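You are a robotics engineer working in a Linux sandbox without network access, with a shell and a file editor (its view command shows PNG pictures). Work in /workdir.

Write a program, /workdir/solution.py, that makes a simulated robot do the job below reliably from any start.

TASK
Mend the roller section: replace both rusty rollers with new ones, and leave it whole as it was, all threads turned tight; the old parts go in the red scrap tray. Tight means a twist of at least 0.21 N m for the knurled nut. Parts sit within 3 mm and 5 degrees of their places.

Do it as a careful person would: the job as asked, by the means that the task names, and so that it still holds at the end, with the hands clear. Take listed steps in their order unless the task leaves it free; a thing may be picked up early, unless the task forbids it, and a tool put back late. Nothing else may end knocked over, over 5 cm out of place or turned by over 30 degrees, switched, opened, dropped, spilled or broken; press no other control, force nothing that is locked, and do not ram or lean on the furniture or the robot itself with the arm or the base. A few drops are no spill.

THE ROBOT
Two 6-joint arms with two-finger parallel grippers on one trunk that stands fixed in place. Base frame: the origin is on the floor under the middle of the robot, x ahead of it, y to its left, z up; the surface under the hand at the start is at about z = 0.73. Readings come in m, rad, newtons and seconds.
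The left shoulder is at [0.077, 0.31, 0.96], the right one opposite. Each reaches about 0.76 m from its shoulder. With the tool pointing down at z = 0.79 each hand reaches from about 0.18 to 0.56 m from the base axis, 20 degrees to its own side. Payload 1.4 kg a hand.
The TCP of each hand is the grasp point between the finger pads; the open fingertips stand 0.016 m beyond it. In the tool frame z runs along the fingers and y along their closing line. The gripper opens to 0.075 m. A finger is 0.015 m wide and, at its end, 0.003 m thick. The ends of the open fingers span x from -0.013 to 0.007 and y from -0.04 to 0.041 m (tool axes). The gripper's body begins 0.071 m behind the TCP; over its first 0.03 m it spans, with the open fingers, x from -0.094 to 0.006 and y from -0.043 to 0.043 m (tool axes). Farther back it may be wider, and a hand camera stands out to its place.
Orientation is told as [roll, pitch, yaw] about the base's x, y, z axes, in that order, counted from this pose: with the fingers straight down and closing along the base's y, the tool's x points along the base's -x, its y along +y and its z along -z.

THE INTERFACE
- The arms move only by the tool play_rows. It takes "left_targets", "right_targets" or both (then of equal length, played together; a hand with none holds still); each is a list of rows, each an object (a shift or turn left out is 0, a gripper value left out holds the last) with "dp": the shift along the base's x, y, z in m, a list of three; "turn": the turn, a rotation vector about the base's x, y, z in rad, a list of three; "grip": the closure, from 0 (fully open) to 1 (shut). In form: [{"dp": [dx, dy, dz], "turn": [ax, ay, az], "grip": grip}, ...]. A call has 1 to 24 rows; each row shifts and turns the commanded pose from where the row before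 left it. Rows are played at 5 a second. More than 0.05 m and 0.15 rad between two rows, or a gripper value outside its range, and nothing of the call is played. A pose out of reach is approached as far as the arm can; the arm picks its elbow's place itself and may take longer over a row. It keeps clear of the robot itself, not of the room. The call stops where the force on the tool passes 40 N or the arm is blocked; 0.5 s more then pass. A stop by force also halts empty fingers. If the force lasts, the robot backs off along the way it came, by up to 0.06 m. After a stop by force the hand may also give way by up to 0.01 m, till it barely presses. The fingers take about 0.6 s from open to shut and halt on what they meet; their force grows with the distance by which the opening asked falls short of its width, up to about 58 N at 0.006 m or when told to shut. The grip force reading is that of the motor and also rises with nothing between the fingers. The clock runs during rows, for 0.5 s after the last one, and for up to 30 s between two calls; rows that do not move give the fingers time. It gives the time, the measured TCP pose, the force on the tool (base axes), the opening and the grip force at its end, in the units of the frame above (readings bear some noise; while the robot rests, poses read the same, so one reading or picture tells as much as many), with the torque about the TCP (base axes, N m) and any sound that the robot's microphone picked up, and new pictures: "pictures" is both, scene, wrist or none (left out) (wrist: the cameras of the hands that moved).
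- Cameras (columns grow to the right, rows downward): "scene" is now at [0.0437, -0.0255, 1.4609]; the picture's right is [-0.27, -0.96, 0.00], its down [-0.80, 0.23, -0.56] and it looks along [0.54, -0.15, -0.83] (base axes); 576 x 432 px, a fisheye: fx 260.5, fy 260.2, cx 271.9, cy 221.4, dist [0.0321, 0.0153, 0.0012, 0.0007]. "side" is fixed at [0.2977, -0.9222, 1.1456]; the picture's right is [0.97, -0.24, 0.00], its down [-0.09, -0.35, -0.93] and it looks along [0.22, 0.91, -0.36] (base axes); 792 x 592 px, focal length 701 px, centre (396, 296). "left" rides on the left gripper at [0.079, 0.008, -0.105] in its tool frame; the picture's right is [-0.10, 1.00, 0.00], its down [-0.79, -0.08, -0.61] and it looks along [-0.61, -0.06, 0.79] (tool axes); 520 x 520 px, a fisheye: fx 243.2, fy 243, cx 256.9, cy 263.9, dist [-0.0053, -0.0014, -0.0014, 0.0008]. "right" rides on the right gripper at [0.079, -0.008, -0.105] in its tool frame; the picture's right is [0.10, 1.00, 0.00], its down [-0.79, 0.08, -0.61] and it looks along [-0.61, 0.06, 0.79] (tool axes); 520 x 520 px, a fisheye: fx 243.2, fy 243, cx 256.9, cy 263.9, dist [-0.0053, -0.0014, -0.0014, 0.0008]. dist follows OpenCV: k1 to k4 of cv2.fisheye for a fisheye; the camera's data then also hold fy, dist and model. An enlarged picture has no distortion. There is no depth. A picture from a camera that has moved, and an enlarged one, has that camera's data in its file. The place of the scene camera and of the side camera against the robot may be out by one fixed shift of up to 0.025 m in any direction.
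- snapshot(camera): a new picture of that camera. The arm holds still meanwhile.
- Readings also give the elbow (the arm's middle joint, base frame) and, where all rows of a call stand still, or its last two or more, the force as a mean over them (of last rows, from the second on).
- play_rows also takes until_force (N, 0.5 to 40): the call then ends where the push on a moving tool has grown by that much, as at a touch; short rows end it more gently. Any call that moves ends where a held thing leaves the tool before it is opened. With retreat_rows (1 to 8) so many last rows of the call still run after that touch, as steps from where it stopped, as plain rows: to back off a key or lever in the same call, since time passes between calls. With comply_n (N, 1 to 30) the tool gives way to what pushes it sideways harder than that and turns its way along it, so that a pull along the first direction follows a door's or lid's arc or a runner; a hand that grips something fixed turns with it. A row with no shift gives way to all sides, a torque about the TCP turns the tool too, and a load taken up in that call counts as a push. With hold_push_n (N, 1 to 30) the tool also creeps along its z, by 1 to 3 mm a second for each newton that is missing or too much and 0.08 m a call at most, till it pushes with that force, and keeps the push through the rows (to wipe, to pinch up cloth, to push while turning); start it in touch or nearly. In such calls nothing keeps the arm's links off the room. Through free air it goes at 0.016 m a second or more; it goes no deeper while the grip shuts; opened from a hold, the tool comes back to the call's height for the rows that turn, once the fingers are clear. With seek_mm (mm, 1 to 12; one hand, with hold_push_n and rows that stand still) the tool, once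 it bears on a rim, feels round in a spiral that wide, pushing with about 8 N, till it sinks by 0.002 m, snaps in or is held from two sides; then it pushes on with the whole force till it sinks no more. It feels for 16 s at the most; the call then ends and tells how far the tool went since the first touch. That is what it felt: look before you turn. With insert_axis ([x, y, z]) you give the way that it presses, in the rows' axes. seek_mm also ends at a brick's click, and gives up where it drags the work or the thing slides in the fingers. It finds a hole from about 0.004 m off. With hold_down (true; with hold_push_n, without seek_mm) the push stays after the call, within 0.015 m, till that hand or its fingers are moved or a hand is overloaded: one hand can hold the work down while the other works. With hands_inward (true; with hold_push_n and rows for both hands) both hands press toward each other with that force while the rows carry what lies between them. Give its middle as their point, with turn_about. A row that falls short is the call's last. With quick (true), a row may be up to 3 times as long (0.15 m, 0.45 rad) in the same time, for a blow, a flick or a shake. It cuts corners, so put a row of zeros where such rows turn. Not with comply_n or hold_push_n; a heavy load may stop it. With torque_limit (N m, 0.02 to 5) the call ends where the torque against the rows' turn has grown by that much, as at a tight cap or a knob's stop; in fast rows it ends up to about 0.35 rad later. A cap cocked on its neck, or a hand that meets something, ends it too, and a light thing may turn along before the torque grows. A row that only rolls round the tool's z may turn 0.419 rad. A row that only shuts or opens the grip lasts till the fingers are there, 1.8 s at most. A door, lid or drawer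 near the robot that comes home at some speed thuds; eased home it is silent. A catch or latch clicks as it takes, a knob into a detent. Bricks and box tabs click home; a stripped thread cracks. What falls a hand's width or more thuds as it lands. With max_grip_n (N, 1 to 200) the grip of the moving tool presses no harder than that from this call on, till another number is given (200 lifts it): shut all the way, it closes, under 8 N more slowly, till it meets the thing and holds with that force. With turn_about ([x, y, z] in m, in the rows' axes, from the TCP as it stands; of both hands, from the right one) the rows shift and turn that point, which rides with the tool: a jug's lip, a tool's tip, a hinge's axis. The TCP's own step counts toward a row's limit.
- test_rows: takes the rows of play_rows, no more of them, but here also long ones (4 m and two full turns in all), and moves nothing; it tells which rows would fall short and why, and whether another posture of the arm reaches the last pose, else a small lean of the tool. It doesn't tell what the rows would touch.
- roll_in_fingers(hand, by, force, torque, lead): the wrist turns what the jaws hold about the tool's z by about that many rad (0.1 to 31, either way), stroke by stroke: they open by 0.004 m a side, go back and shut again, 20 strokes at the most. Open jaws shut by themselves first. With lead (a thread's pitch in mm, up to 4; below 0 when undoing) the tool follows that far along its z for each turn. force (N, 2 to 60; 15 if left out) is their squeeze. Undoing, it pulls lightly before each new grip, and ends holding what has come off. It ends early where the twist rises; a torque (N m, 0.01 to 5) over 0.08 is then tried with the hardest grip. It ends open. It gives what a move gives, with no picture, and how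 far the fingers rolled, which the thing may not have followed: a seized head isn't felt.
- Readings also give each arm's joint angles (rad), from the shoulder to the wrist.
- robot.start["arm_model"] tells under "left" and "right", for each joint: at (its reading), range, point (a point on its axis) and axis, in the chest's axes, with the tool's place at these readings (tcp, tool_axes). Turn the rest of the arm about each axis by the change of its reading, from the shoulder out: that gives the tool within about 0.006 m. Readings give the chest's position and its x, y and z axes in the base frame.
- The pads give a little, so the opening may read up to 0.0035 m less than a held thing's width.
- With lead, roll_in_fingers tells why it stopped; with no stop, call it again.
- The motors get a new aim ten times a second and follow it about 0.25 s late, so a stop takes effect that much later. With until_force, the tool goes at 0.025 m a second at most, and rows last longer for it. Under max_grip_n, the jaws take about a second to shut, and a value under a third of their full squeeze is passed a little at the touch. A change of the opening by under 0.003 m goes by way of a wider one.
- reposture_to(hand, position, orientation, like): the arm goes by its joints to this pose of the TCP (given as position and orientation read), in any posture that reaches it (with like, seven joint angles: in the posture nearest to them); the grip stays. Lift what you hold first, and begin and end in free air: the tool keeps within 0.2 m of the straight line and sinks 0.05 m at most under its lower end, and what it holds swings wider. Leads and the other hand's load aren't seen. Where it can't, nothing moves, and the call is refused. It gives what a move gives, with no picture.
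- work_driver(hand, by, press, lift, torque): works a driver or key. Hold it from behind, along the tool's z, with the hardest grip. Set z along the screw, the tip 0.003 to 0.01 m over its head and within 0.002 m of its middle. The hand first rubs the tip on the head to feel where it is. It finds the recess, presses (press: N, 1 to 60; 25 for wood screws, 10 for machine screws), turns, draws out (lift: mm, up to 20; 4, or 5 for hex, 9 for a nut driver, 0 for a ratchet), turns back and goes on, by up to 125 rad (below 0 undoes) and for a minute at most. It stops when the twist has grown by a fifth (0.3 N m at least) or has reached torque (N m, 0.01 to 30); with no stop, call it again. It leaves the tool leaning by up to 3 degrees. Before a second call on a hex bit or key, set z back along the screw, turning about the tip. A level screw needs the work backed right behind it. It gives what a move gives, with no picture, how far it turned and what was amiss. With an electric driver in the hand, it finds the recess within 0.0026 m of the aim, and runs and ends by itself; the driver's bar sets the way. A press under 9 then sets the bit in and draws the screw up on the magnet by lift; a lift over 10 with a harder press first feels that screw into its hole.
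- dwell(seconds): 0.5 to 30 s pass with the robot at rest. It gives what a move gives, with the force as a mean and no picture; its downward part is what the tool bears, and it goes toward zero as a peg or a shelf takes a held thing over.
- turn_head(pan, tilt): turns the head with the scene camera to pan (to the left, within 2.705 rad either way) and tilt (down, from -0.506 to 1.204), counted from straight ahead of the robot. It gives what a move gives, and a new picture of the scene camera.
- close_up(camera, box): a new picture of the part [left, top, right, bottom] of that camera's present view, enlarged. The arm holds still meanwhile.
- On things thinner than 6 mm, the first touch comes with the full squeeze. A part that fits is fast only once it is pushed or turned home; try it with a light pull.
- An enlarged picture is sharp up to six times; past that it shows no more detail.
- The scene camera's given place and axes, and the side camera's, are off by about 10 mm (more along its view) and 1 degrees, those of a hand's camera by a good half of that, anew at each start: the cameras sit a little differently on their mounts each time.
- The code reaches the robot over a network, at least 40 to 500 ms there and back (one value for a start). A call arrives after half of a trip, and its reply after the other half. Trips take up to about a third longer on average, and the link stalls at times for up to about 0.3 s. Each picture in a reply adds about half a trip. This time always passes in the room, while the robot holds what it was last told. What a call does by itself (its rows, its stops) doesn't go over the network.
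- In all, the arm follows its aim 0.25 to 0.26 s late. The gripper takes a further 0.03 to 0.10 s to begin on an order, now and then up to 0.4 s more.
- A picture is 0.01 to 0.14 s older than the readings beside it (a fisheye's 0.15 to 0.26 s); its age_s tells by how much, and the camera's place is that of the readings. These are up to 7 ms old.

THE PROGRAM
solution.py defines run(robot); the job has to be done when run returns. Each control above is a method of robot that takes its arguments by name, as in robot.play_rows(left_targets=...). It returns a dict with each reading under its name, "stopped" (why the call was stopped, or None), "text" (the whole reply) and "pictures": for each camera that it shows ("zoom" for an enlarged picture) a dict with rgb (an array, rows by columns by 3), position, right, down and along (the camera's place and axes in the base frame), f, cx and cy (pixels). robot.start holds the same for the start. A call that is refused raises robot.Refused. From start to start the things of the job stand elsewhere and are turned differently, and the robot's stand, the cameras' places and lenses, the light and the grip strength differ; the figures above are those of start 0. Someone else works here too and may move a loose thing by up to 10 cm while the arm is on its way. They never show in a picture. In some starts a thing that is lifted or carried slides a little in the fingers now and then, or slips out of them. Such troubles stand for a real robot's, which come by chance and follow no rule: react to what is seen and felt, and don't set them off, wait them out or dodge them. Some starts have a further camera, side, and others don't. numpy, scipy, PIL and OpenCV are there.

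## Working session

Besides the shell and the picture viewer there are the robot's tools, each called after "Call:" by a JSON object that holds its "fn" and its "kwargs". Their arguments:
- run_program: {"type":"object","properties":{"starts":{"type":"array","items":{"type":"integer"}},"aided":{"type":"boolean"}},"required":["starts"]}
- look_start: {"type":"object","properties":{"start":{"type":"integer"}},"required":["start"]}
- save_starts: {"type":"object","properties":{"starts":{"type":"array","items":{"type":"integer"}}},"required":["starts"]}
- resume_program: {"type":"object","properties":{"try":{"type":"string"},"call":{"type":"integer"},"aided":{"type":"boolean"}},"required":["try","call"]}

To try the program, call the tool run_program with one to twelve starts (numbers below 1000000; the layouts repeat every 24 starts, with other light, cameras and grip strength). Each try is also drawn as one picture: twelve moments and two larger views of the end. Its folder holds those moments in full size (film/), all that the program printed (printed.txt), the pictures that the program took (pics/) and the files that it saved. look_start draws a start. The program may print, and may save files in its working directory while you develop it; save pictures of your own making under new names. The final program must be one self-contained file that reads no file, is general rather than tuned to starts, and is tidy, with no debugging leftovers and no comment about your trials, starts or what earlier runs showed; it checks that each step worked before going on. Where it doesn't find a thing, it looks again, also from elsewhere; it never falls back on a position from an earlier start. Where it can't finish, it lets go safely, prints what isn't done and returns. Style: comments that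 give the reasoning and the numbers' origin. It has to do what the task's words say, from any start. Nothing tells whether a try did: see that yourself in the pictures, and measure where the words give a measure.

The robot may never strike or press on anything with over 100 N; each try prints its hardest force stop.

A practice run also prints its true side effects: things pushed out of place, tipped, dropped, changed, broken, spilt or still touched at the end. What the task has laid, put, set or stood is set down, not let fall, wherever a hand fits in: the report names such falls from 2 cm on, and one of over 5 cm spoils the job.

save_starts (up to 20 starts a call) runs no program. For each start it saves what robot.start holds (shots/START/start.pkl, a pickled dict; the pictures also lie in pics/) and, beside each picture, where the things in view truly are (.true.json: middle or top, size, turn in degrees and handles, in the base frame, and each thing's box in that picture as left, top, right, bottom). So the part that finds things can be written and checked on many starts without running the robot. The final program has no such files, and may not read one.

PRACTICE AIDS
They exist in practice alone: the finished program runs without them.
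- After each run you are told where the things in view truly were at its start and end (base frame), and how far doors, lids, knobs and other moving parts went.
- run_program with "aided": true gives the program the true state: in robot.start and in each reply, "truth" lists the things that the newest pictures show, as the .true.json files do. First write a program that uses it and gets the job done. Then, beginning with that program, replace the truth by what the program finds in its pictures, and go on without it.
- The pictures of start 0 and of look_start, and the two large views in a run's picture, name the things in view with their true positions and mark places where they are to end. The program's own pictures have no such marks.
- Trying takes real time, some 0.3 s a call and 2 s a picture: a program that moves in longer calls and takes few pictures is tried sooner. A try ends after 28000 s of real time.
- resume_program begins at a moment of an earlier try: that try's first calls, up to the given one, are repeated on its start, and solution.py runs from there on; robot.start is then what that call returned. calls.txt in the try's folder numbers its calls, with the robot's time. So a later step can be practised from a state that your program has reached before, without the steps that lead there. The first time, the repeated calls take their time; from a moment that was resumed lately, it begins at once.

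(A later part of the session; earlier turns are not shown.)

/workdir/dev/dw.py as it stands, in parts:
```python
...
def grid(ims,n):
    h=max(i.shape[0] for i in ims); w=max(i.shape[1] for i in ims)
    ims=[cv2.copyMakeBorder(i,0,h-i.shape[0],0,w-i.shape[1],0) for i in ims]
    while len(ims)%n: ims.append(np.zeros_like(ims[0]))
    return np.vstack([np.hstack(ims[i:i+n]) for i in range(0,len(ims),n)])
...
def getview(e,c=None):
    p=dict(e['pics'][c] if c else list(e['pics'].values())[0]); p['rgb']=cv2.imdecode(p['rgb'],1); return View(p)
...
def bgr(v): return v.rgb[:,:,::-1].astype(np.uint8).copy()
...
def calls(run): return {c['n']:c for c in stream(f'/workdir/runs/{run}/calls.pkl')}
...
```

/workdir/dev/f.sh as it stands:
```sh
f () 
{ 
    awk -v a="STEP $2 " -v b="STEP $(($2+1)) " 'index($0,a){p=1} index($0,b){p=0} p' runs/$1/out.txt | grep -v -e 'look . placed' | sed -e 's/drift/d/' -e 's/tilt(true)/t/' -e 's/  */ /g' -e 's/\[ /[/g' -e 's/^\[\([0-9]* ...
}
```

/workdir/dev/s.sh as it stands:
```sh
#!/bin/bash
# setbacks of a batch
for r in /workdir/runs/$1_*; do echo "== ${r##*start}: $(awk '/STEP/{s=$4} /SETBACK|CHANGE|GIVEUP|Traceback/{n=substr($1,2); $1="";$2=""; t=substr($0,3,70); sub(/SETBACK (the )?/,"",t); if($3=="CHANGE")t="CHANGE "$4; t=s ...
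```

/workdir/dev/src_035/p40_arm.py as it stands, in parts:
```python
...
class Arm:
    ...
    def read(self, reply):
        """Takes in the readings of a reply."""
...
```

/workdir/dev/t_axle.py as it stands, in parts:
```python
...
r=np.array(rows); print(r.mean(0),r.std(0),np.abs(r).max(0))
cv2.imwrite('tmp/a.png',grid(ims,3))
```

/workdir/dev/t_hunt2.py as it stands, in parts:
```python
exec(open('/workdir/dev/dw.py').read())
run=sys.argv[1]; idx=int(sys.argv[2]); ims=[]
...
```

Call:
{"fn": "run_program", "kwargs": {"starts": [322,323,324,325,326,327,330,333], "aided": true}}

```text
start 322: the program ran to its end; ended at 1434 s after 481 calls; force stops 0; side effects: rr cradle was pushed out of place; picture: runs/036_start322/film.png
truly, at the start (base frame, m): steel roller middle [0.455, 0.591, 0.75], turned -139.0 degrees; steel roller middle [0.424, 0.417, 0.774], turned -45.0 degrees; steel roller middle [0.266, 0.354, 0.75], turned -127.0 degrees; steel roller middle [0.523, 0.318, 0.774], turned -45.0 degrees; guide bar middle [0.383, 0.327, 0.789], turned -45.0 degrees; guide bar middle [0.515, 0.458, 0.789], turned -45.0 degrees; knurled nut middle [0.383, 0.327, 0.808], turned -45.0 degrees; knurled nut middle [0.515, 0.458, 0.808], turned -45.0 degrees; rusty roller middle [0.375, 0.467, 0.774], turned -45.0 degrees; rusty roller middle [0.474, 0.368, 0.774], turned -45.0 degrees; red scrap tray top [0.665, 0.134, 0.733], turned -45.0 degrees; roller cradle middle [0.202, 0.598, 0.74], turned -45.0 degrees
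truly, at the end (base frame, m): steel roller middle [0.375, 0.467, 0.774], turned 135.0 degrees; steel roller middle [0.424, 0.417, 0.774], turned -45.0 degrees; steel roller middle [0.474, 0.368, 0.774], turned -45.0 degrees; steel roller middle [0.523, 0.318, 0.774], turned -45.0 degrees; guide bar middle [0.383, 0.327, 0.789], turned -45.0 degrees; guide bar middle [0.515, 0.458, 0.789], turned -45.0 degrees; knurled nut middle [0.338, 0.632, 0.74], turned 167.0 degrees; knurled nut middle [0.461, 0.547, 0.74], turned 20.0 degrees; rusty roller middle [0.639, 0.139, 0.754], turned -52.0 degrees; rusty roller middle [0.68, 0.103, 0.754], turned 128.0 degrees; red scrap tray top [0.67, 0.129, 0.733], turned -43.0 degrees; roller cradle middle [0.247, 0.613, 0.74], turned -89.0 degrees
GIVEUP screwing the nuts tight a nut could not be found

start 323: the program ran to its end; ended at 2074 s after 751 calls; force stops 0; side effects: rr bar1 is still touched; picture: runs/036_start323/film.png
truly, at the start (base frame, m): steel roller middle [0.379, 0.374, 0.75], turned -77.0 degrees; steel roller middle [0.445, -0.055, 0.774], turned -90.0 degrees; steel roller middle [0.325, 0.117, 0.75], turned -106.0 degrees; steel roller middle [0.445, -0.195, 0.774], turned -90.0 degrees; guide bar middle [0.352, -0.09, 0.789], turned -90.0 degrees; guide bar middle [0.538, -0.09, 0.789], turned -90.0 degrees; knurled nut middle [0.352, -0.09, 0.808], turned -90.0 degrees; knurled nut middle [0.538, -0.09, 0.808], turned -90.0 degrees; rusty roller middle [0.445, 0.015, 0.774], turned -90.0 degrees; rusty roller middle [0.445, -0.125, 0.774], turned -90.0 degrees; red scrap tray top [0.415, -0.425, 0.733], turned -90.0 degrees; roller cradle middle [0.415, 0.23,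 0.74], turned -90.0 degrees; scrap tray middle [0.415, -0.425, 0.752], turned -90.0 degrees
truly, at the end (base frame, m): steel roller middle [0.446, 0.015, 0.774], turned -90.0 degrees; steel roller middle [0.445, -0.055, 0.774], turned -90.0 degrees; steel roller middle [0.445, -0.125, 0.774], turned -90.0 degrees; steel roller middle [0.447, -0.195, 0.774], turned -90.0 degrees; guide bar middle [0.295, -0.15, 0.739], turned -90.0 degrees; guide bar middle [0.297, 0.214, 0.779], turned -92.0 degrees; knurled nut middle [0.245, 0.022, 0.74], turned 46.0 degrees; knurled nut middle [0.494, -0.296, 0.74], turned -42.0 degrees; rusty roller middle [0.428, -0.454, 0.754], turned -92.0 degrees; rusty roller middle [0.416, -0.4, 0.754], turned -83.0 degrees; red scrap tray top [0.417, -0.429, 0.733], turned -92.0 degrees; roller cradle middle [0.414, 0.231, 0.74], turned -89.0 degrees; spare reflector middle [0.395, 0.735, 0.739], turned 10.0 degrees; brown mailer right inner wall middle [0.36, 0.861, 0.731], turned to 0.0 degrees (shut 90.0, open 0.0); brown mailer right front ear middle [0.263, 0.935, 0.731], turned to -0.0 degrees (shut 90.0, open 0.0); brown mailer right wall top middle [0.36, 0.895, 0.731], turned to 0.0 degrees (shut 90.0, open 0.0)
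truly, parts that move: brown mailer right inner wall turns from 90 (shut) to 0 (open) degrees: 0 at the start, 0 to 0 on the way, 0 at the end; brown mailer right front ear turns from 90 (shut) to 0 (open) degrees: -0 at the start, -0 to -0 on the way, -0 at the end; brown mailer right wall top turns from 90 (shut) to 0 (open) degrees: 0 at the start, 0 to 0 on the way, 0 at the end
EXC

start 324: the program ran to its end; ended at 1352 s after 494 calls; force stops 0; side effects: rr knob1 is still touched; picture: runs/036_start324/film.png
truly, at the start (base frame, m): steel roller middle [0.38, 0.393, 0.758], turned -80.0 degrees; steel roller middle [0.445, 0.045, 0.774], turned -90.0 degrees; steel roller middle [0.547, 0.228, 0.75], turned -70.0 degrees; steel roller middle [0.445, -0.095, 0.774], turned -90.0 degrees; guide bar middle [0.352, 0.01, 0.789], turned -90.0 degrees; guide bar middle [0.538, 0.01, 0.789], turned -90.0 degrees; knurled nut middle [0.352, 0.01, 0.808], turned -90.0 degrees; knurled nut middle [0.538, 0.01, 0.808], turned -90.0 degrees; rusty roller middle [0.445, 0.115, 0.774], turned -90.0 degrees; rusty roller middle [0.445, -0.025, 0.774], turned -90.0 degrees; red scrap tray top [0.415, -0.325, 0.733], turned -90.0 degrees; roller cradle middle [0.386, 0.358, 0.74], turned -80.0 degrees; scrap tray middle [0.415, -0.325, 0.752], turned -90.0 degrees; leaflet middle [0.667, -0.072, 0.863], turned -90.0 degrees
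truly, at the end (base frame, m): steel roller middle [0.444, 0.115, 0.774], turned -90.0 degrees; steel roller middle [0.445, 0.045, 0.774], turned -90.0 degrees; steel roller middle [0.444, -0.025, 0.774], turned 90.0 degrees; steel roller middle [0.445, -0.095, 0.774], turned -90.0 degrees; guide bar middle [0.352, 0.01, 0.789], turned -90.0 degrees; guide bar middle [0.538, 0.01, 0.789], turned -90.0 degrees; knurled nut middle [0.263, 0.209, 0.74], turned -47.0 degrees; knurled nut middle [0.538, 0.01, 0.816], turned -145.0 degrees; rusty roller middle [0.414, -0.298, 0.754], turned 81.0 degrees; rusty roller middle [0.413, -0.354, 0.754], turned -98.0 degrees; red scrap tray top [0.415, -0.325, 0.733], turned -90.0 degrees; leaflet middle [0.667, -0.072, 0.863], turned -90.0 degrees; scrap tray middle [0.415, -0.325, 0.752], turned -90.0 degrees; divider middle [0.435, -0.755, 0.786], turned -90.0 degrees; roller cradle middle [0.386, 0.358, 0.74], turned -80.0 degrees; slotted stand middle [0.435, -0.805, 0.745], turned -90.0 degrees
EXC

start 325: the program ran to its end; ended at 1125 s after 341 calls; force stops 0; side effects: none; picture: runs/036_start325/film.png
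truly, at the start (base frame, m): steel roller middle [0.284, 0.077, 0.75], turned -7.0 degrees; steel roller middle [0.445, -0.005, 0.774], turned -90.0 degrees; steel roller middle [0.367, 0.287, 0.758], turned -98.0 degrees; steel roller middle [0.445, -0.145, 0.774], turned -90.0 degrees; guide bar middle [0.352, -0.04, 0.789], turned -90.0 degrees; guide bar middle [0.538, -0.04, 0.789], turned -90.0 degrees; knurled nut middle [0.352, -0.04, 0.808], turned -90.0 degrees; knurled nut middle [0.538, -0.04, 0.808], turned -90.0 degrees; rusty roller middle [0.445, 0.065, 0.774], turned -90.0 degrees; rusty roller middle [0.445, -0.075, 0.774], turned -90.0 degrees; red scrap tray top [0.415, -0.375, 0.733], turned -90.0 degrees; roller cradle middle [0.372, 0.323, 0.74], turned -98.0 degrees; scrap tray middle [0.415, -0.375, 0.752], turned -90.0 degrees; leaflet middle [0.673, 0.026, 0.863], turned -92.0 degrees
truly, at the end (base frame, m): steel roller middle [0.403, -0.056, 0.786], turned -68.0 degrees; steel roller middle [0.445, -0.004, 0.774], turned -90.0 degrees; steel roller middle [0.367, 0.287, 0.758], turned -98.0 degrees; steel roller middle [0.445, -0.145, 0.774], turned -90.0 degrees; guide bar middle [0.223, -0.189, 0.738], turned -89.0 degrees; guide bar middle [0.502, -0.246, 0.739], turned 180.0 degrees; knurled nut middle [0.284, -0.058, 0.744], turned 89.0 degrees; knurled nut middle [0.366, 0.182, 0.74], turned 3.0 degrees; rusty roller middle [0.413, -0.412, 0.754], turned -90.0 degrees; rusty roller middle [0.416, -0.347, 0.754], turned -81.0 degrees; red scrap tray top [0.415, -0.375, 0.733], turned -90.0 degrees; divider middle [0.435, -0.805, 0.786], turned -90.0 degrees; spare reflector middle [0.395, 0.785, 0.739], turned 10.0 degrees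; slotted stand middle [0.435, -0.855, 0.745], turned -90.0 degrees; scrap tray middle [0.415, -0.375, 0.752], turned -90.0 degrees; roller cradle middle [0.372, 0.323, 0.74], turned -98.0 degrees
truly, parts that move: brown mailer right inner wall turns from 90 (shut) to 0 (open) degrees: 0 at the start, 0 to 0 on the way, 0 at the end
GIVEUP fitting the new rollers the new roller is not where it was

start 326: the program ran to its end; ended at 1472 s after 531 calls; force stops 0; side effects: none; picture: runs/036_start326/film.png
truly, at the start (base frame, m): steel roller middle [0.307, 0.309, 0.758], turned -72.0 degrees; steel roller middle [0.395, -0.055, 0.774], turned -90.0 degrees; steel roller middle [0.3, 0.119, 0.75], turned -101.0 degrees; steel roller middle [0.395, -0.195, 0.774], turned -90.0 degrees; guide bar middle [0.302, -0.09, 0.789], turned -90.0 degrees; guide bar middle [0.488, -0.09, 0.789], turned -90.0 degrees; knurled nut middle [0.302, -0.09, 0.808], turned -90.0 degrees; knurled nut middle [0.488, -0.09, 0.808], turned -90.0 degrees; rusty roller middle [0.395, 0.015, 0.774], turned -90.0 degrees; rusty roller middle [0.395, -0.125, 0.774], turned -90.0 degrees; red scrap tray top [0.365, -0.425, 0.733], turned -90.0 degrees; roller cradle middle [0.318, 0.274, 0.74], turned -72.0 degrees; scrap tray middle [0.365, -0.425, 0.752], turned -90.0 degrees; leaflet middle [0.697, -0.215, 0.863], turned -90.0 degrees
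truly, at the end (base frame, m): steel roller middle [0.395, 0.015, 0.774], turned -90.0 degrees; steel roller middle [0.395, -0.055, 0.774], turned -90.0 degrees; steel roller middle [0.395, -0.125, 0.774], turned 90.0 degrees; steel roller middle [0.395, -0.195, 0.774], turned -90.0 degrees; guide bar middle [0.302, -0.091, 0.789], turned -90.0 degrees; guide bar middle [0.488, -0.09, 0.802], turned -90.0 degrees; knurled nut middle [0.352, -0.291, 0.74], turned -46.0 degrees; knurled nut middle [0.512, -0.189, 0.74], turned 114.0 degrees; rusty roller middle [0.364, -0.396, 0.754], turned -98.0 degrees; rusty roller middle [0.367, -0.456, 0.754], turned -98.0 degrees; red scrap tray top [0.365, -0.425, 0.733], turned -90.0 degrees; spare reflector middle [0.345, 0.735, 0.739], turned 10.0 degrees; scrap tray middle [0.365, -0.425, 0.752], turned -90.0 degrees; brown mailer right inner wall middle [0.31, 0.861, 0.731], turned to 0.0 degrees (shut 90.0, open 0.0); divider middle [0.385, -0.855, 0.786], turned -90.0 degrees; brown mailer right wall top middle [0.31, 0.895, 0.731], turned to 0.0 degrees (shut 90.0, open 0.0)
truly, parts that move: brown mailer right inner wall turns from 90 (shut) to 0 (open) degrees: 0 at the start, 0 to 0 on the way, 0 at the end; brown mailer right front ear turns from 90 (shut) to 0 (open) degrees: -0 at the start, -0 to -0 on the way, -0 at the end; brown mailer right wall top turns from 90 (shut) to 0 (open) degrees: 0 at the start, 0 to 0 on the way, 0 at the end
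GIVEUP x the nut is not where it was

start 327: the program ran to its end; ended at 1445 s after 540 calls; force stops 0; side effects: rr knob1 is still touched; picture: runs/036_start327/film.png
truly, at the start (base frame, m): steel roller middle [0.451, 0.432, 0.75], turned 68.0 degrees; steel roller middle [0.445, -0.005, 0.774], turned -90.0 degrees; steel roller middle [0.32, 0.194, 0.75], turned 58.0 degrees; steel roller middle [0.445, -0.145, 0.774], turned -90.0 degrees; guide bar middle [0.352, -0.04, 0.789], turned -90.0 degrees; guide bar middle [0.538, -0.04, 0.789], turned -90.0 degrees; knurled nut middle [0.352, -0.04, 0.808], turned -90.0 degrees; knurled nut middle [0.538, -0.04, 0.808], turned -90.0 degrees; rusty roller middle [0.445, 0.065, 0.774], turned -90.0 degrees; rusty roller middle [0.445, -0.075, 0.774], turned -90.0 degrees; red scrap tray top [0.415, -0.375, 0.733], turned -90.0 degrees; roller cradle middle [0.415, 0.28, 0.74], turned -90.0 degrees; scrap tray middle [0.415, -0.375, 0.752], turned -90.0 degrees
truly, at the end (base frame, m): steel roller middle [0.446, 0.065, 0.774], turned 90.0 degrees; steel roller middle [0.445, -0.005, 0.774], turned -90.0 degrees; steel roller middle [0.445, -0.075, 0.774], turned 90.0 degrees; steel roller middle [0.445, -0.145, 0.774], turned -90.0 degrees; guide bar middle [0.352, -0.041, 0.789], turned -90.0 degrees; guide bar middle [0.538, -0.04, 0.789], turned -90.0 degrees; knurled nut middle [0.242, -0.254, 0.74], turned 24.0 degrees; knurled nut middle [0.546, -0.036, 0.817], turned -75.0 degrees; rusty roller middle [0.428, -0.404, 0.754], turned -90.0 degrees; rusty roller middle [0.415, -0.348, 0.754], turned -82.0 degrees; red scrap tray top [0.415, -0.376, 0.733], turned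 -90.0 degrees; leaflet middle [0.726, -0.105, 0.863], turned -81.0 degrees; roller cradle middle [0.415, 0.28, 0.74], turned -90.0 degrees; scrap tray middle [0.415, -0.376, 0.752], turned -90.0 degrees; spare reflector middle [0.395, 0.785, 0.739], turned 10.0 degrees
EXC

start 330: the program ran to its end; ended at 1736 s after 585 calls; force stops 0; side effects: none; picture: runs/036_start330/film.png
truly, at the start (base frame, m): steel roller middle [0.311, 0.271, 0.75], turned 12.0 degrees; steel roller middle [0.495, -0.005, 0.774], turned -90.0 degrees; steel roller middle [0.616, 0.199, 0.752], turned -105.0 degrees; steel roller middle [0.495, -0.145, 0.774], turned -90.0 degrees; guide bar middle [0.402, -0.04, 0.789], turned -90.0 degrees; guide bar middle [0.588, -0.04, 0.789], turned -90.0 degrees; knurled nut middle [0.402, -0.04, 0.808], turned -90.0 degrees; knurled nut middle [0.588, -0.04, 0.808], turned -90.0 degrees; rusty roller middle [0.495, 0.065, 0.774], turned -90.0 degrees; rusty roller middle [0.495, -0.075, 0.774], turned -90.0 degrees; red scrap tray top [0.465, -0.375, 0.733], turned -90.0 degrees; roller cradle middle [0.471, 0.296, 0.74], turned -95.0 degrees; scrap tray middle [0.465, -0.375, 0.752], turned -90.0 degrees
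truly, at the end (base frame, m): steel roller middle [0.496, 0.065, 0.774], turned 90.0 degrees; steel roller middle [0.495, -0.005, 0.774], turned -90.0 degrees; steel roller middle [0.494, -0.075, 0.774], turned -90.0 degrees; steel roller middle [0.495, -0.145, 0.774], turned -90.0 degrees; guide bar middle [0.402, -0.04, 0.789], turned -90.0 degrees; guide bar middle [0.588, -0.04, 0.789], turned -90.0 degrees; knurled nut middle [0.383, -0.25, 0.744], turned -103.0 degrees; knurled nut middle [0.32, 0.071, 0.743], turned 56.0 degrees; rusty roller middle [0.467, -0.403, 0.754], turned 90.0 degrees; rusty roller middle [0.465, -0.347, 0.754], turned -81.0 degrees; red scrap tray top [0.465, -0.376, 0.733], turned -90.0 degrees; spare reflector middle [0.445, 0.785, 0.739], turned 10.0 degrees; divider middle [0.485, -0.805, 0.786], turned -90.0 degrees
truly, parts that move: brown mailer right inner wall turns from 90 (shut) to 0 (open) degrees: 0 at the start, 0 to 0 on the way, 0 at the end; brown mailer right wall top turns from 90 (shut) to 0 (open) degrees: 0 at the start, 0 to 0 on the way, 0 at the end
GIVEUP screwing the nuts tight the nut does not show in the fingers as it should

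start 333: the program ran to its end; ended at 730 s after 239 calls; force stops 0; side effects: none; picture: runs/036_start333/film.png
truly, at the start (base frame, m): steel roller middle [0.237, 0.508, 0.758], turned -52.0 degrees; steel roller middle [0.495, 0.276, 0.774], turned -45.0 degrees; steel roller middle [0.473, 0.465, 0.75], turned -39.0 degrees; steel roller middle [0.594, 0.177, 0.774], turned -45.0 degrees; guide bar middle [0.454, 0.185, 0.789], turned -45.0 degrees; guide bar middle [0.585, 0.317, 0.789], turned -45.0 degrees; knurled nut middle [0.454, 0.185, 0.808], turned -45.0 degrees; knurled nut middle [0.585, 0.317, 0.808], turned -45.0 degrees; rusty roller middle [0.445, 0.325, 0.774], turned -45.0 degrees; rusty roller middle [0.544, 0.226, 0.774], turned -45.0 degrees; red scrap tray top [0.735, -0.007, 0.733], turned -45.0 degrees; roller cradle middle [0.259, 0.48, 0.74], turned -52.0 degrees
truly, at the end (base frame, m): steel roller middle [0.237, 0.508, 0.758], turned -52.0 degrees; steel roller middle [0.495, 0.276, 0.774], turned -45.0 degrees; steel roller middle [0.468, 0.456, 0.75], turned -43.0 degrees; steel roller middle [0.594, 0.177, 0.774], turned -45.0 degrees; guide bar middle [0.407, 0.126, 0.739], turned -45.0 degrees; guide bar middle [0.418, 0.601, 0.739], turned -24.0 degrees; knurled nut middle [0.329, 0.363, 0.74], turned 132.0 degrees; knurled nut middle [0.409, 0.531, 0.74], turned 5.0 degrees; rusty roller middle [0.445, 0.325, 0.774], turned -45.0 degrees; rusty roller middle [0.775, -0.047, 0.754], turned -44.0 degrees; red scrap tray top [0.735, -0.007, 0.733], turned -45.0 degrees; roller cradle middle [0.259, 0.48, 0.74], turned -52.0 degrees; spare reflector middle [-0.099, 0.799, 0.739], turned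 55.0 degrees
GIVEUP putting the rusty rollers in the tray no way was found to move the rusty roller
```

```bash
cd /workdir; dev/s.sh 036 | cut -c1-1100; grep -h FLOAT runs/036_*/out.txt | cut -c1-50 | paste - - -; grep -c INJECT runs/036_*/out.txt | tr '\n' ' '
```

```text
== 322:  | s7@68 CHANGE new+ | s8@123 CHANGE cradle | s9@141 injected slip+++ | s18@399 no way was found to move the nut | s18@411 fingers did not close on the nut | s18@418 CHANGE cradle | s18@418 nut is not where it was | s18@427 fingers did not close on the nut | s18@433 nut has been moved | s18@438 nut is not where it was+ | s18@480 GIVEUP screwing the nuts tight a nut could
== 323:  | s8@111 fingers lost the nut+++ | s13@321 injected slip | s13@347 new roller is not where it was | s13@392 new roller did not find its seat | s14@442 injected slip | s14@481 new roller did not find its seat | s15@552 bar did not go down into its place | s15@559 injected slip | s15@577 bar lies on its side++++ | s15@751 Traceback (most recent call last):
== 324:  | s8@142 CHANGE cradle | s10@181 stopped in row 11 (left hand): the held th | s12@223 injected slip+++ | s17@432 CHANGE cradle | s17@443 nut does not show in the fingers as it sho | s18@468 CHANGE cradle | s18@494 Traceback (most recent call last):
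== 325:  | s9@159 injected slip | s13@226 stopped in row 11 (right hand): the held t | s13@246 injected slip | s13@259 fingers did not get around the new roller | s13@265 CHANGE nut | s13@271 fingers did not get around the new roller+ | s13@285 new roller is not where it was++++++ | s13@339 GIVEUP fitting the new rollers the new rol
== 326:  | s10@150 stopped in row 8 (right hand): the held th | s10@164 injected slip+ | s12@214 fingers did not get around the rusty rolle+ | s13@253 CHANGE cradle | s13@269 injected slip+ | s14@351 new roller did not find its seat | s17@434 nut does not show in the fingers as it sho+ | s17@457 nut is not where it was+++++++++ | s17@529 GIVEUP x the nut is not where it was
== 327:  | s12@227 fingers did not get around the rusty rolle | s13@260 injected slip | s15@338 CHANGE rusty | s15@344 injected slip | s17@413 nut does not show in the fingers as it sho | s17@422 CHANGE rusty | s18@463 nut does not show in the fingers as it sho+++ | s18@540 Traceback (most recent call last):
== 330:  | s10@194 injected slip+ | s12@265 stopped in row 11 (right hand): the held t | s14@332 injected slip+ | s17@430 CHANGE nut | s17@438 nut is not where it was | s18@478 nut has been moved | s18@483 nut is not where it was | s18@489 nut has been moved | s18@494 nut is not where it was | s18@501 nut has been moved | s18@510 nut does not show in the fingers as it sho++++++ | s18@559 GIVEUP screwing the nuts tight the nut doe | s18@562 nut does not show in the fingers as it sho+
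== 333:  | s10@160 injected slip | s11@177 stopped in row 12 (right hand): the arm wa | s11@182 stopped in row 8 (right hand): the arm was | s11@192 injected slip | s11@202 no way was found to move the rusty roller+++++++++ | s11@237 GIVEUP putting the rusty rollers in the tr
[288 886]  FLOAT 0.9 home err [-0.4  0.   0. ] yaw	[316 955]  FLOAT -0.1 home err [-0.4 -0.  -0. ] ya	[431 1242]  FLOAT -0.9 home err [0. 0. 0.] yaw 0.0
[529 1468]  FLOAT 0.9 home err [-1.  0.  0.] yaw 0	[314 935]  FLOAT -0.5 home err [1. 0. 0.] yaw 0.0 	[353 1022]  FLOAT -0.7 home err [ 1. -0.  0.] yaw 
[303 831]  FLOAT -0.3 home err [-0.  0. -0.] yaw 0	[371 978]  FLOAT -1.6 home err [ 0. -0.  0.] yaw 0	[300 889]  FLOAT -2.3 home err [ 2.  0. -0.] yaw 0
[310 910]  FLOAT 0.2 home err [ 0.  0. -0.] yaw 0.	[333 965]  FLOAT 0.8 home err [-1.  0.  0.] yaw 0.	[321 1018]  FLOAT -0.9 home err [ 1.  0. -0.] yaw 
[363 1118]  FLOAT 1.1 home err [-1. -0.  0.] yaw 0		
runs/036_start322/out.txt:4 runs/036_start323/out.txt:3 runs/036_start324/out.txt:4 runs/036_start325/out.txt:2 runs/036_start326/out.txt:4 runs/036_start327/out.txt:2 runs/036_start330/out.txt:4 runs/036_start333/out.txt:2 
```

```bash
cd /workdir; . dev/f.sh; W=150 f 036_start333 11 | grep -v "no way" | head -40; echo; W=150 f 036_start325 13 | head -60
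```

```text
167 STEP 11 scrap rusty roller cpu 57
171 locate scrap tray 90 [-29.2 -335.4 -0.2 0.1 -0.1] moved [1.6 -0. -0.2 -0.1 0.1 0.2] 
171 plan rusty roller[r off-53 p48 t12]
175 reach True [0.4 0.1 0.8 -0.1 -0.1 -0.1]
177 ! stopped in row 12 (right hand): the arm was blocked; the commanded pose is now the measured one [('stopped in row 12 (right hand)', 'the arm was
177 SETBACK stopped in row 12 (right hand): the arm was blocked; the commanded pose is now the measure
182 ! stopped in row 8 (right hand): the arm was blocked; the commanded pose is now the measured one [('stopped in row 8 (right hand)', 'the arm was b
182 SETBACK stopped in row 8 (right hand): the arm was blocked; the commanded pose is now the measured
190 grasp rusty roller w 39.5 [-29. -372.6 62.2 0.1 -0.8] slid [-3.9 0.3 0.8 -7.9 -0.2 9.1] err [5.3 -2.4 11.2] yaw -1.9 t 35.0
191 INJECT rusty roller [-31.9 -371.9 56.7 -0.3 -2.1] row 1 of 14
192 SETBACK injected slip
192 lower failed [-11. -381.2 115.6 -0.1 5.3] F [4.1, 2.3, -1.3]
198 locate scrap tray 88 [-29.4 -335.6 -0.4 0.2 -0.1] moved [-0.1 -0.3 -0.1 -0. 0. 0.1] 
198 SEARCH rusty roller
202 found [-4.8 -396.6 23. -1. -0. ] err [25.3 -5.2 -1. ] yaw -2.0 t 33.0
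202 RAKE rusty roller [-4.8 -396.6 23. -1. -0. ] cost inf pitch 0 err [25.3 -5.2 -1. ] yaw -2.0 t 33.0
202 
206 locate scrap tray 94 [-29.2 -335.6 -0.6 0.1 -0.2] moved [0.2 0.2 -0.3 -0.1 0.1 -0.1] 
206 RAKE rusty roller [-4.8 -396.6 23. -1. -0. ] cost inf pitch 0 err [25.3 -5.2 -1. ] yaw -2.0 t 33.0
206 
210 locate scrap tray 88 [-28.9 -335.6 -0.7 0.1 -0.3] moved [0.2 0.1 -0. -0. 0. -0. ] 
210 RAKE rusty roller [-4.8 -396.6 23. -1. -0. ] cost inf pitch 0 err [25.3 -5.2 -1. ] yaw -2.0 t 33.0
210 
214 locate scrap tray 91 [-29.4 -335.8 -0.8 0.2 -0.3] moved [-0.3 -0.5 -0.1 0.1 0. 0.1] 
214 RAKE rusty roller [-4.8 -396.6 23. -1. -0. ] cost inf pitch 0 err [25.3 -5.2 -1. ] yaw -2.0 t 33.0
214 
218 locate scrap tray 94 [-28.6 -335.8 -0.8 0.1 -0.3] moved [0.6 0.5 -0.1 -0. 0. -0.1] 
218 RAKE rusty roller [-4.8 -396.6 23. -1. -0. ] cost inf pitch 0 err [25.3 -5.2 -1. ] yaw -2.0 t 33.0
218 
222 locate scrap tray 92 [-28.5 -336.1 -0.8 -0.1 -0.3] moved [0.3 -0.2 -0. -0. 0. -0.2] 
222 RAKE rusty roller [-4.8 -396.6 23. -1. -0. ] cost inf pitch 0 err [25.3 -5.2 -1. ] yaw -2.0 t 33.0
222 
225 locate scrap tray 88 [-29.4 -335.9 -0.9 0.2 -0.3] moved [-0.8 -0.4 -0.1 0. 0. 0.3] 
225 RAKE rusty roller [-4.8 -396.6 23. -1. -0. ] cost inf pitch 0 err [25.3 -5.2 -1. ] yaw -2.0 t 33.0
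225 
229 locate scrap tray 93 [-28.5 -335.7 -0.9 0.2 -0.3] moved [0.5 0.7 0. -0. -0. -0. ] 
229 RAKE rusty roller [-4.8 -396.6 23. -1. -0. ] cost inf pitch 0 err [25.3 -5.2 -1. ] yaw -2.0 t 33.0
229 
233 locate scrap tray 90 [-28.7 -335.9 -0.9 -0. -0.3] moved [-0. -0.2 -0. -0. 0. -0.2] 
233 RAKE rusty roller [-4.8 -396.6 23. -1. -0. ] cost inf pitch 0 err [25.3 -5.2 -1. ] yaw -2.0 t 33.0

220 STEP 13 seat new roller cpu 94
220 plan new roller[r off-3 p0 t0]
223 locate new roller 72 [-160.5 117.6 18.3 82.8 -0.3] moved [-0.2 0.3 -1.7 -0.5 0.1 -0.1] err [0.5 0.6 -1.7] yaw -0.2 t 0.0
224 reach True [-0.1 0.3 0.5 0. -0.2 0. ]
226 ! stopped in row 11 (right hand): the held thing left the tool; the commanded pose is now the measured one [('stopped in row 11 (right hand)', 'th
226 SETBACK stopped in row 11 (right hand): the held thing left the tool; the commanded pose is now th
231 SEARCH new roller
236 found [-150. 115.3 20. 82.7 0.2] err [0. 0.3 0. ] yaw 0.7 t 45.0
236 plan new roller[l off4 p-15 t-0]
238 locate new roller 86 [-150.7 115.9 17.3 82.3 -1.8] moved [-0.7 0.6 -2.7 -2. 0.3 -0.4] err [-0.7 0.9 -2.7] yaw 0.3 t 45.0
240 reach True [0.2 -0.9 1.2 0. 0.1 0.2]
244 grasp new roller 79/79 w 39.5 [-151.5 116.5 62.5 82.3 -1.3] slid [-1.6 -0. -1.5 0. 0.4 -0.2] err [-1.5 1.5 -0.5] yaw 0.3 t 45.0
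245 INJECT new roller [-66.5 28.7 143.7 -19.4 -0.7] row 15 of 35
246 SETBACK injected slip
246 lower failed [-62.4 24.5 149.2 -17.6 -1.2] F [-3.2, 2.5, -1.4]
247 SEARCH new roller
254 found [-21.7 -26.5 20. 86. -1.6] err [34.3 -11.5 -38. ] yaw -36.0 t 30.0
254 plan new roller[r off-26 p15 t0]
256 locate new roller 44/1/46/11/16/10 [-28.7 -25.2 21.6 86.3 -1.6] moved [-7. 1.3 1.6 0. 0. 0.2] err [27.3 -10.2 -36.4] yaw -35.7 t 30.0
256 reach False 
256 plan new roller[r off-26 p15 t0]
258 locate new roller 52/15/52/9/10/13 [-30.7 -25.1 22.4 88.1 -1.4] moved [-2.1 0.1 0.8 0.2 0. 1.9] err [25.3 -10.1 -35.6] yaw -33.9 t 30.0
259 SETBACK the fingers did not get around the new roller
263 plan new roller[r off-4 p15 t0]
265 CHANGE nut [-142.9 -25.9 13.8 -33.7 0. ] -> [-164.1 -18.5 14. 0.2 0. ] err [-3.1 -0.5 0. ] yaw 0.0 t 90.0
265 locate new roller 59/41/1/13/13/13/5/7/25/19/18/5/10 [-34.1 -23.2 22.7 89.1 -1.3] moved [-3.4 1.9 0.4 0. 0. 0.9] err [19.9 -6.2 -35.3] yaw -22.9 t
265 reach False 
265 plan new roller[r off-4 p15 t0]
267 locate new roller 57/40/2/12/11/13/18/20/17/26/5/12 [-39.1 -23.1 23.1 88.9 -1.3] moved [-4.9 0.2 0.3 0.1 -0. -0.2] err [14.9 -6.1 -34.9] yaw -23.1
271 SETBACK the fingers did not get around the new roller
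275 plan new roller[r off-47 p0 t12]
277 locate new roller 49/48/4/7/6/6/12/4/17/4/8/17/17/7/6/15 [-27.4 -23.1 21.7 -89.2 -1.1] moved [11.6 -0. -1.4 0.2 0. 1.9] err [21.6 -5.1 -35.3] yaw 
277 reach False 
277 plan new roller[r off-47 p0 t0]
279 locate new roller 58/30/13/8/16/18/24/25/12/18/5/12/5/11/13/5/16 [-29.9 -22.9 21.3 89.5 -1.2] moved [-2.5 0.3 -0.5 -0.1 -0. -1.3] err [19.1 -4.9 -
280 SETBACK the fingers did not get around the new roller
283 plan new roller[r off-5 p30 t0]
285 SETBACK the new roller is not where it was
288 SEARCH new roller
290 found [-20.5 -31.3 20. -70.5 1.7] err [28.5 -12.3 -36. ] yaw 41.5 t 76.0
290 plan new roller[r off25 p0 t-0]
293 SETBACK the new roller is not where it was
295 SEARCH new roller
298 found [-21.7 -22.7 22.9 -59.9 1.1] err [27.3 -3.7 -33.1] yaw 52.1 t 76.0
298 plan new roller[r off-26 p15 t0]
300 SETBACK the new roller is not where it was
303 SEARCH new roller
306 found [-27.6 -36.5 20. -60.9 0.3] err [21.4 -17.5 -36. ] yaw 51.1 t 76.0
306 plan new roller[r off5 p-15 t-0]
308 locate new roller 12/44/6/10/63/57/48/55/19/5/7/7/42/44/9/16/14/8/2 [-19.6 -74.9 21.9 -48.6 0.8] moved [7.9 -38.4 1.9 0.4 0.3 12.4] err [-19.6 30.
308 reach False 
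308 plan new roller[r off49 p-15 t-12]
310 SETBACK the new roller is not where it was
312 SEARCH new roller
314 found [-22.8 -25.5 20. -73.3 1. ] err [27.2 -7.5 -36. ] yaw 63.7 t 87.0
314 plan new roller[r off4 p-15 t-0]
317 SETBACK the new roller is not where it was
319 SEARCH new roller
326 found [-12.7 -30. 20. -65.3 1. ] err [31.3 -13. -36. ] yaw -89.3 t 98.0
326 plan new roller[r off-25 p-0 t0]
```

```bash
cd /workdir; cat > tmp/v.py <<'EOF'
exec(open('/workdir/dev/dw.py').read())
run=sys.argv[1].replace('_','_start'); C=calls(run); ims=[]
for a in sys.argv[2:]:
    n=max(k for k in C if k<=int(a) and C[k]['pics']); im=cv2.resize(bgr(getview(C[n])),(520,520)); cv2.putText(im,str(n),(5,25),0,0.8,(0,255,255),2); ims.append(im)
cv2.imwrite('tmp/a.png',grid(ims,3))
EOF
python3 tmp/v.py 036_325 250 254 256 265 290 314; cat dev/t_hunt2.py | cut -c1-200
```

```text
exec(open('/workdir/dev/dw.py').read())
run=sys.argv[1]; idx=int(sys.argv[2]); ims=[]
mat=newmat(run)
for n in map(int,sys.argv[3:]):
    job,arm,v=look_at(run,n); job.mat=mat; th=job.things[idx]; job.out=[arm]; th.lost=True
    t=time.time(); T,sh=job.hunt(th,[v],th.T[:3,3],0.35); t=time.time()-t; Ts,shs=job.seated_sighting(v,th)
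    f=lambda T: None if T is None else (lambda A: np.r_[A[:3,3]*1e3,np.degrees(heading(A[:3,0])),np.degrees(np.arcsin(A[2,0]))].round(1))(inv(job.frame.T)@T)
    print(n,th.kind.name,'hunt',f(T),'%.2f'%sh,'%.1fs'%t,'seated',f(Ts),'%.2f'%shs)
    ims.append(cv2.resize(overlay(v,[th.at(T)],job.others(th)) if T is not None else bgr(v),(520,520)))
cv2.imwrite('/tmp/m.png',grid(ims,3))
```

View /workdir/tmp/a.png

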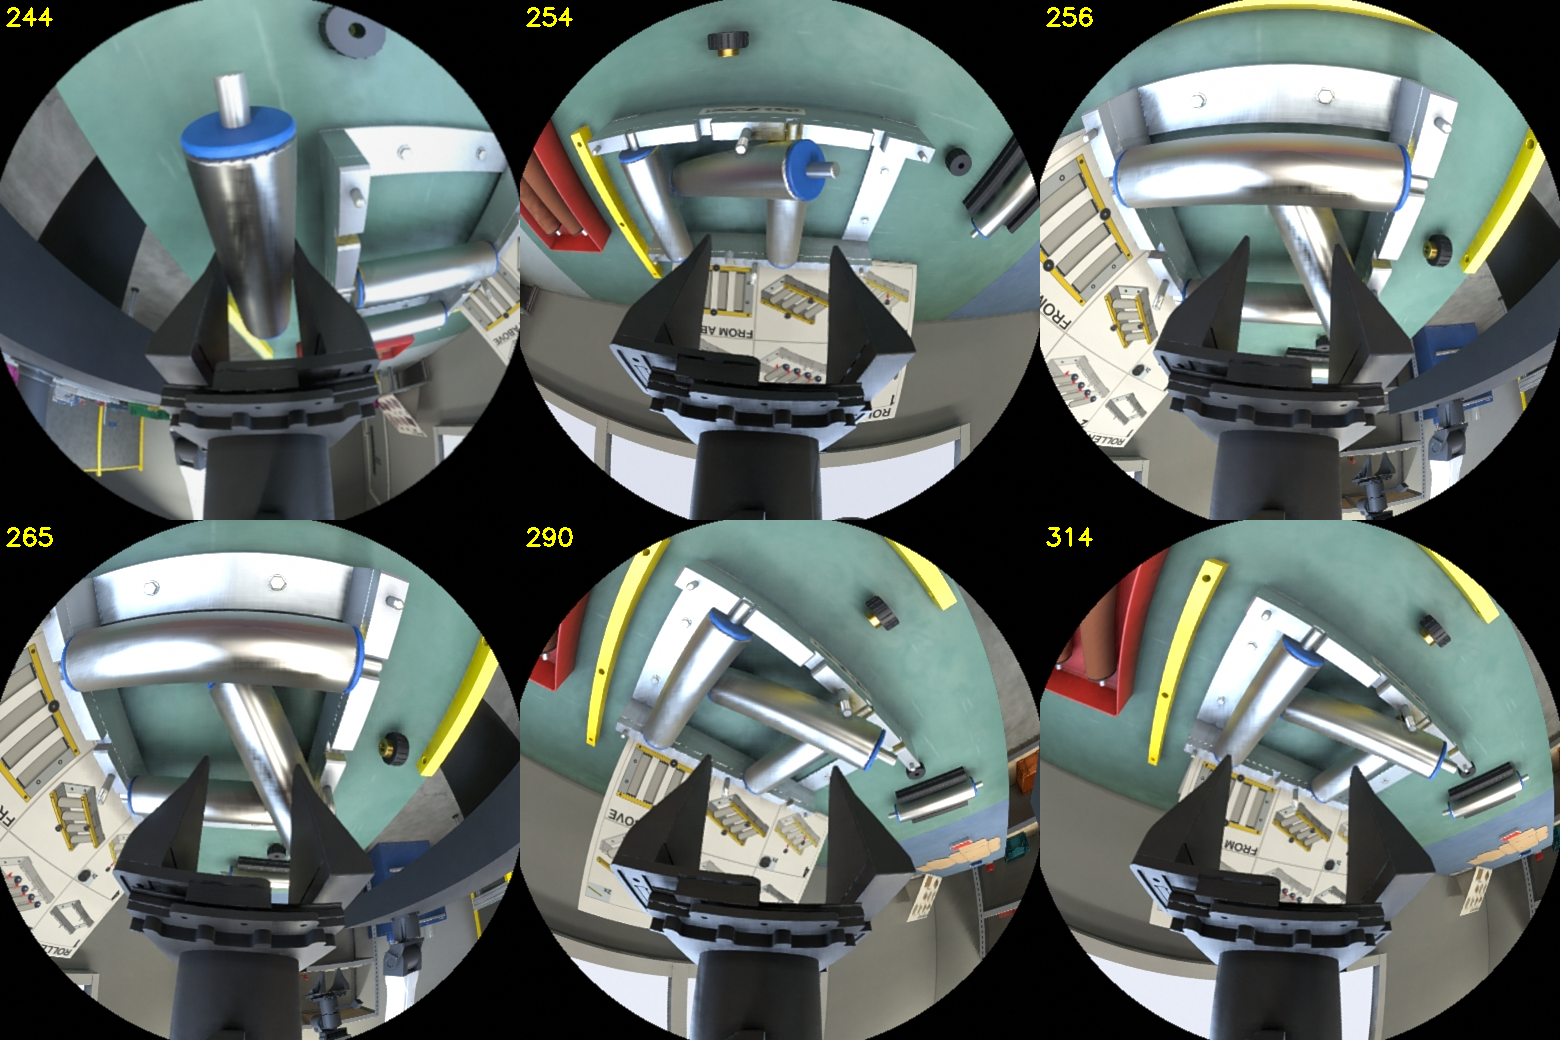

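```bash
cd /workdir; . dev/f.sh; W=175 f 036_start323 15 | grep -v "dab\|reach\|plan\|SEARCH" | sed -n 4,48p | sed 's/moved \[[^]]*\]//'
```

```text
543 grasp bar w 15.6 [85.3 -1.2 100.8 -89.7 -0.1] slid [-0.3 -0. 0.6 -0.1 0.2 0.1] err [1.3 -0.2 -0.2] yaw -89.7 t 0.0
552 SETBACK the bar did not go down into its place
552 lower failed [83.3 -0.3 77.7 -89.8 0.7] F [-11.9, -4.4, 8.8]
558 INJECT bar [80. -2.1 90.6 89.9 -2.4] row 9 of 19
559 ! [('heard', 'thud')]
559 SETBACK injected slip
559 lower failed [90. 0.1 91.1 89.7 -1.9] F [5.5, 1.2, -0.4]
567 found [177.8 7.2 10.2 88.7 -0.1] err [-2.2 -1.8 2.2] yaw 89.7 t 90.0
570 locate bar 38/89 [180.8 6.6 8.9 88.7 0.1]  err [0.8 -2.4 0.9] yaw 89.7 t 90.0
577 look r unplaced 0.37 [0. 0. 0. 0. 0. 0.]
577 grasp bar w 17.5 [194.6 8.8 66.5 88.5 0.8] slid [0.8 -5.9 0.3 15. 0.1 -11.8] err [13.6 -3.2 1.5] yaw -89.5 t 105.0
577 SETBACK the bar lies on its side
583 look r unplaced 0.00 [0. 0. 0. 0. 0. 0.]
583 grasp bar w 17.4 [-177.7 338.8 54. 87.8 -0.8] slid [0.4 0.1 0. 0.3 1. 0.1] err [-1.7 -6.2 1. ] yaw 89.8 t 86.0
587 lower True [-177.7 339.4 8.9 88.1 0.2] F [-0.4, -1.4, 4.5]
590 look r unplaced 0.00 [0. 0. 0. 0. 0. 0.]
590 locate bar 86 [-178.5 339.3 10.1 88.2 0.3]  err [-0.5 -6.7 2.1] yaw -89.8 t 90.0
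590 RAKE bar [-178.5 339.3 10.1 88.2 0.3] cost 1.8 pitch -0 err [-0.5 -6.7 2.1] yaw -89.8 t 90.0
599 [4. 8.9] F[0. 0. 2.] [10.9 6.1] F[-3. -1. 6.] [52. -6.9] F[-3. -1. 1.] [54.3 42.9] F[-1. 0. -2.]
601 found [-177.2 347.9 9.3 88. -0. ] err [0.8 1.9 1.3] yaw -90.0 t 90.0
601 RAKE bar [-177.2 347.9 9.3 88. -0. ] cost 1.9 pitch 0 err [0.8 1.9 1.3] yaw -90.0 t 90.0
607 [3. 8.1] F[1. 0. 1.] [6.2 7.3] F[-0. -1. 3.] [46.5 -4.2] F[-3. 1. 2.] [48.4 45.1] F[-0. 0. -3.]
609 found [-177.7 347.6 9.9 88.1 -0.1] err [0.3 1.6 1.9] yaw -89.9 t 90.0
609 RAKE bar [-177.7 347.6 9.9 88.1 -0.1] cost 1.9 pitch 0 err [0.3 1.6 1.9] yaw -89.9 t 90.0
615 [5.8 9.3] F[-0. 2. 2.] [20.1 3.6] F[-3. 0. 1.] [53.6 -6.4] F[-2. -0. 1.] [56. 43.4] F[-1. -0. -2.]
617 found [-177.8 347.2 9.7 88.1 -0. ] err [0.2 1.2 1.7] yaw -89.9 t 90.0
617 RAKE bar [-177.8 347.2 9.7 88.1 -0. ] cost 1.9 pitch 0 err [0.2 1.2 1.7] yaw -89.9 t 90.0
623 [4.2 8.3] F[-0. 1. 2.] [7.5 7. ] F[-5. 0. 6.] [50.8 -5.2] F[-2. -0. 0.] [52.6 44.3] F[1. -0. -1.]
625 found [-177.5 347.6 9.7 88.1 -0. ] err [0.5 1.6 1.7] yaw -89.9 t 90.0
630 look r unplaced 0.00 [0. 0. 0. 0. 0. 0.]
630 locate bar 51/100 [-178.3 348.5 9. 88.3 0.3]  err [-0.3 2.5 1. ] yaw -89.7 t 90.0
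635 look r unplaced 0.00 [0. 0. 0. 0. 0. 0.]
635 grasp bar w 17.8 [-180.2 347.8 48.5 88.3 -0.2] slid [-0.3 0.7 -0.2 0.3 -0.1 -0.3] err [-2.2 2.8 1.5] yaw -89.7 t 90.0
635 SETBACK the bar lies on its side
642 look r unplaced 0.00 [0. 0. 0. 0. 0. 0.]
642 grasp bar w 17.8 [-209.5 368.9 52.1 88.1 -0. ] slid [-0.1 -0. -0.1 0. -0.1 0. ] err [-1.5 1.9 1.1] yaw -89.9 t 90.0
645 lower True [-208.3 369.6 7.8 88. 0.2] F [-2.9, -7.1, 1.6]
648 look r unplaced 0.00 [0. 0. 0. 0. 0. 0.]
648 locate bar 86 [-208.6 369.7 9.8 88.2 0.4]  err [-0.6 1.7 1.8] yaw -89.8 t 90.0
648 RAKE bar [-208.6 369.7 9.8 88.2 0.4] cost 1.2 pitch -0 err [-0.6 1.7 1.8] yaw -89.8 t 90.0
657 [3.8 8.9] F[1. 1. 1.] [5.5 6.7] F[-2. -1. 10.] [23.1 6.3] F[-4. -2. 8.] [25. 56.3] F[0. -0. -1.]
660 found [-192.5 371. 9.8 88.5 -0. ] err [0.5 3. 1.8] yaw 89.5 t 90.0
665 look r unplaced 0.00 [0. 0. 0. 0. 0. 0.]
665 locate bar 51/100 [-193.5 371.8 9.2 88.7 0.2]  err [-0.5 3.8 1.2] yaw 89.7 t 90.0
670 look r unplaced 0.00 [0. 0. 0. 0. 0. 0.]
```

```bash
cd /workdir; grep -l tipdrop dev/*.py; grep -h -B3 -A12 "tipdrop" dev/e12.py | cut -c1-260 | head -50; grep -h "RESULT tipped" runs/03[01]_*/out.txt | awk '{print $NF}' | tr '\n' ' '; grep -h "RESULT seat" runs/03[01]_*/out.txt | awk '{print $6}' | tr '\n' ' '
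```

```text
dev/e12.py
    rng=np.random.default_rng(int(abs(job.frame.T[0,3])*1e7)); far=job.frame.T[0,3]>0.52 and abs(job.frame.T[1,3])<0.25
    k=int(far); nut=job.all_of(NUT)[k]; bar=job.all_of(BAR)[k]; n=7
    P('STEP 7 nut'); job.attempt(job.take_off,nut); job.reserved={}
    kinds=['far']*6 if far else list(rng.permutation(['pins','tip','drop','tipdrop','roller']))
    for i,kind in enumerate(kinds):
        n+=1; P('STEP',n,kind); thing=bar; t0=S.t
        try:
            if kind=='far': I.sq=(200,40)[i%2]; job.attempt(pick,job,bar,bar.home[None])
            if kind=='pins': job.attempt(pins,job,bar,rng)
            if 'tip' in kind: job.attempt(tip,job,bar)
            if 'drop' in kind: job.attempt(drop,job,bar,rng); bar.tipped=False
            if kind=='roller': thing=job.spares[0]; job.attempt(drop,job,thing,rng)
        except GiveUp as e: P('RESULT',kind,'setup failed',e)
        P('MEND')
        try:
            if thing is bar: job.attempt(job.seat,bar); job.look(job.out[0])
90 90 90 90 90 90 90 25, 20, 20, 20, 25, 20, 20, 1 1 2 3 0 0 0 0 0 0 0 
```

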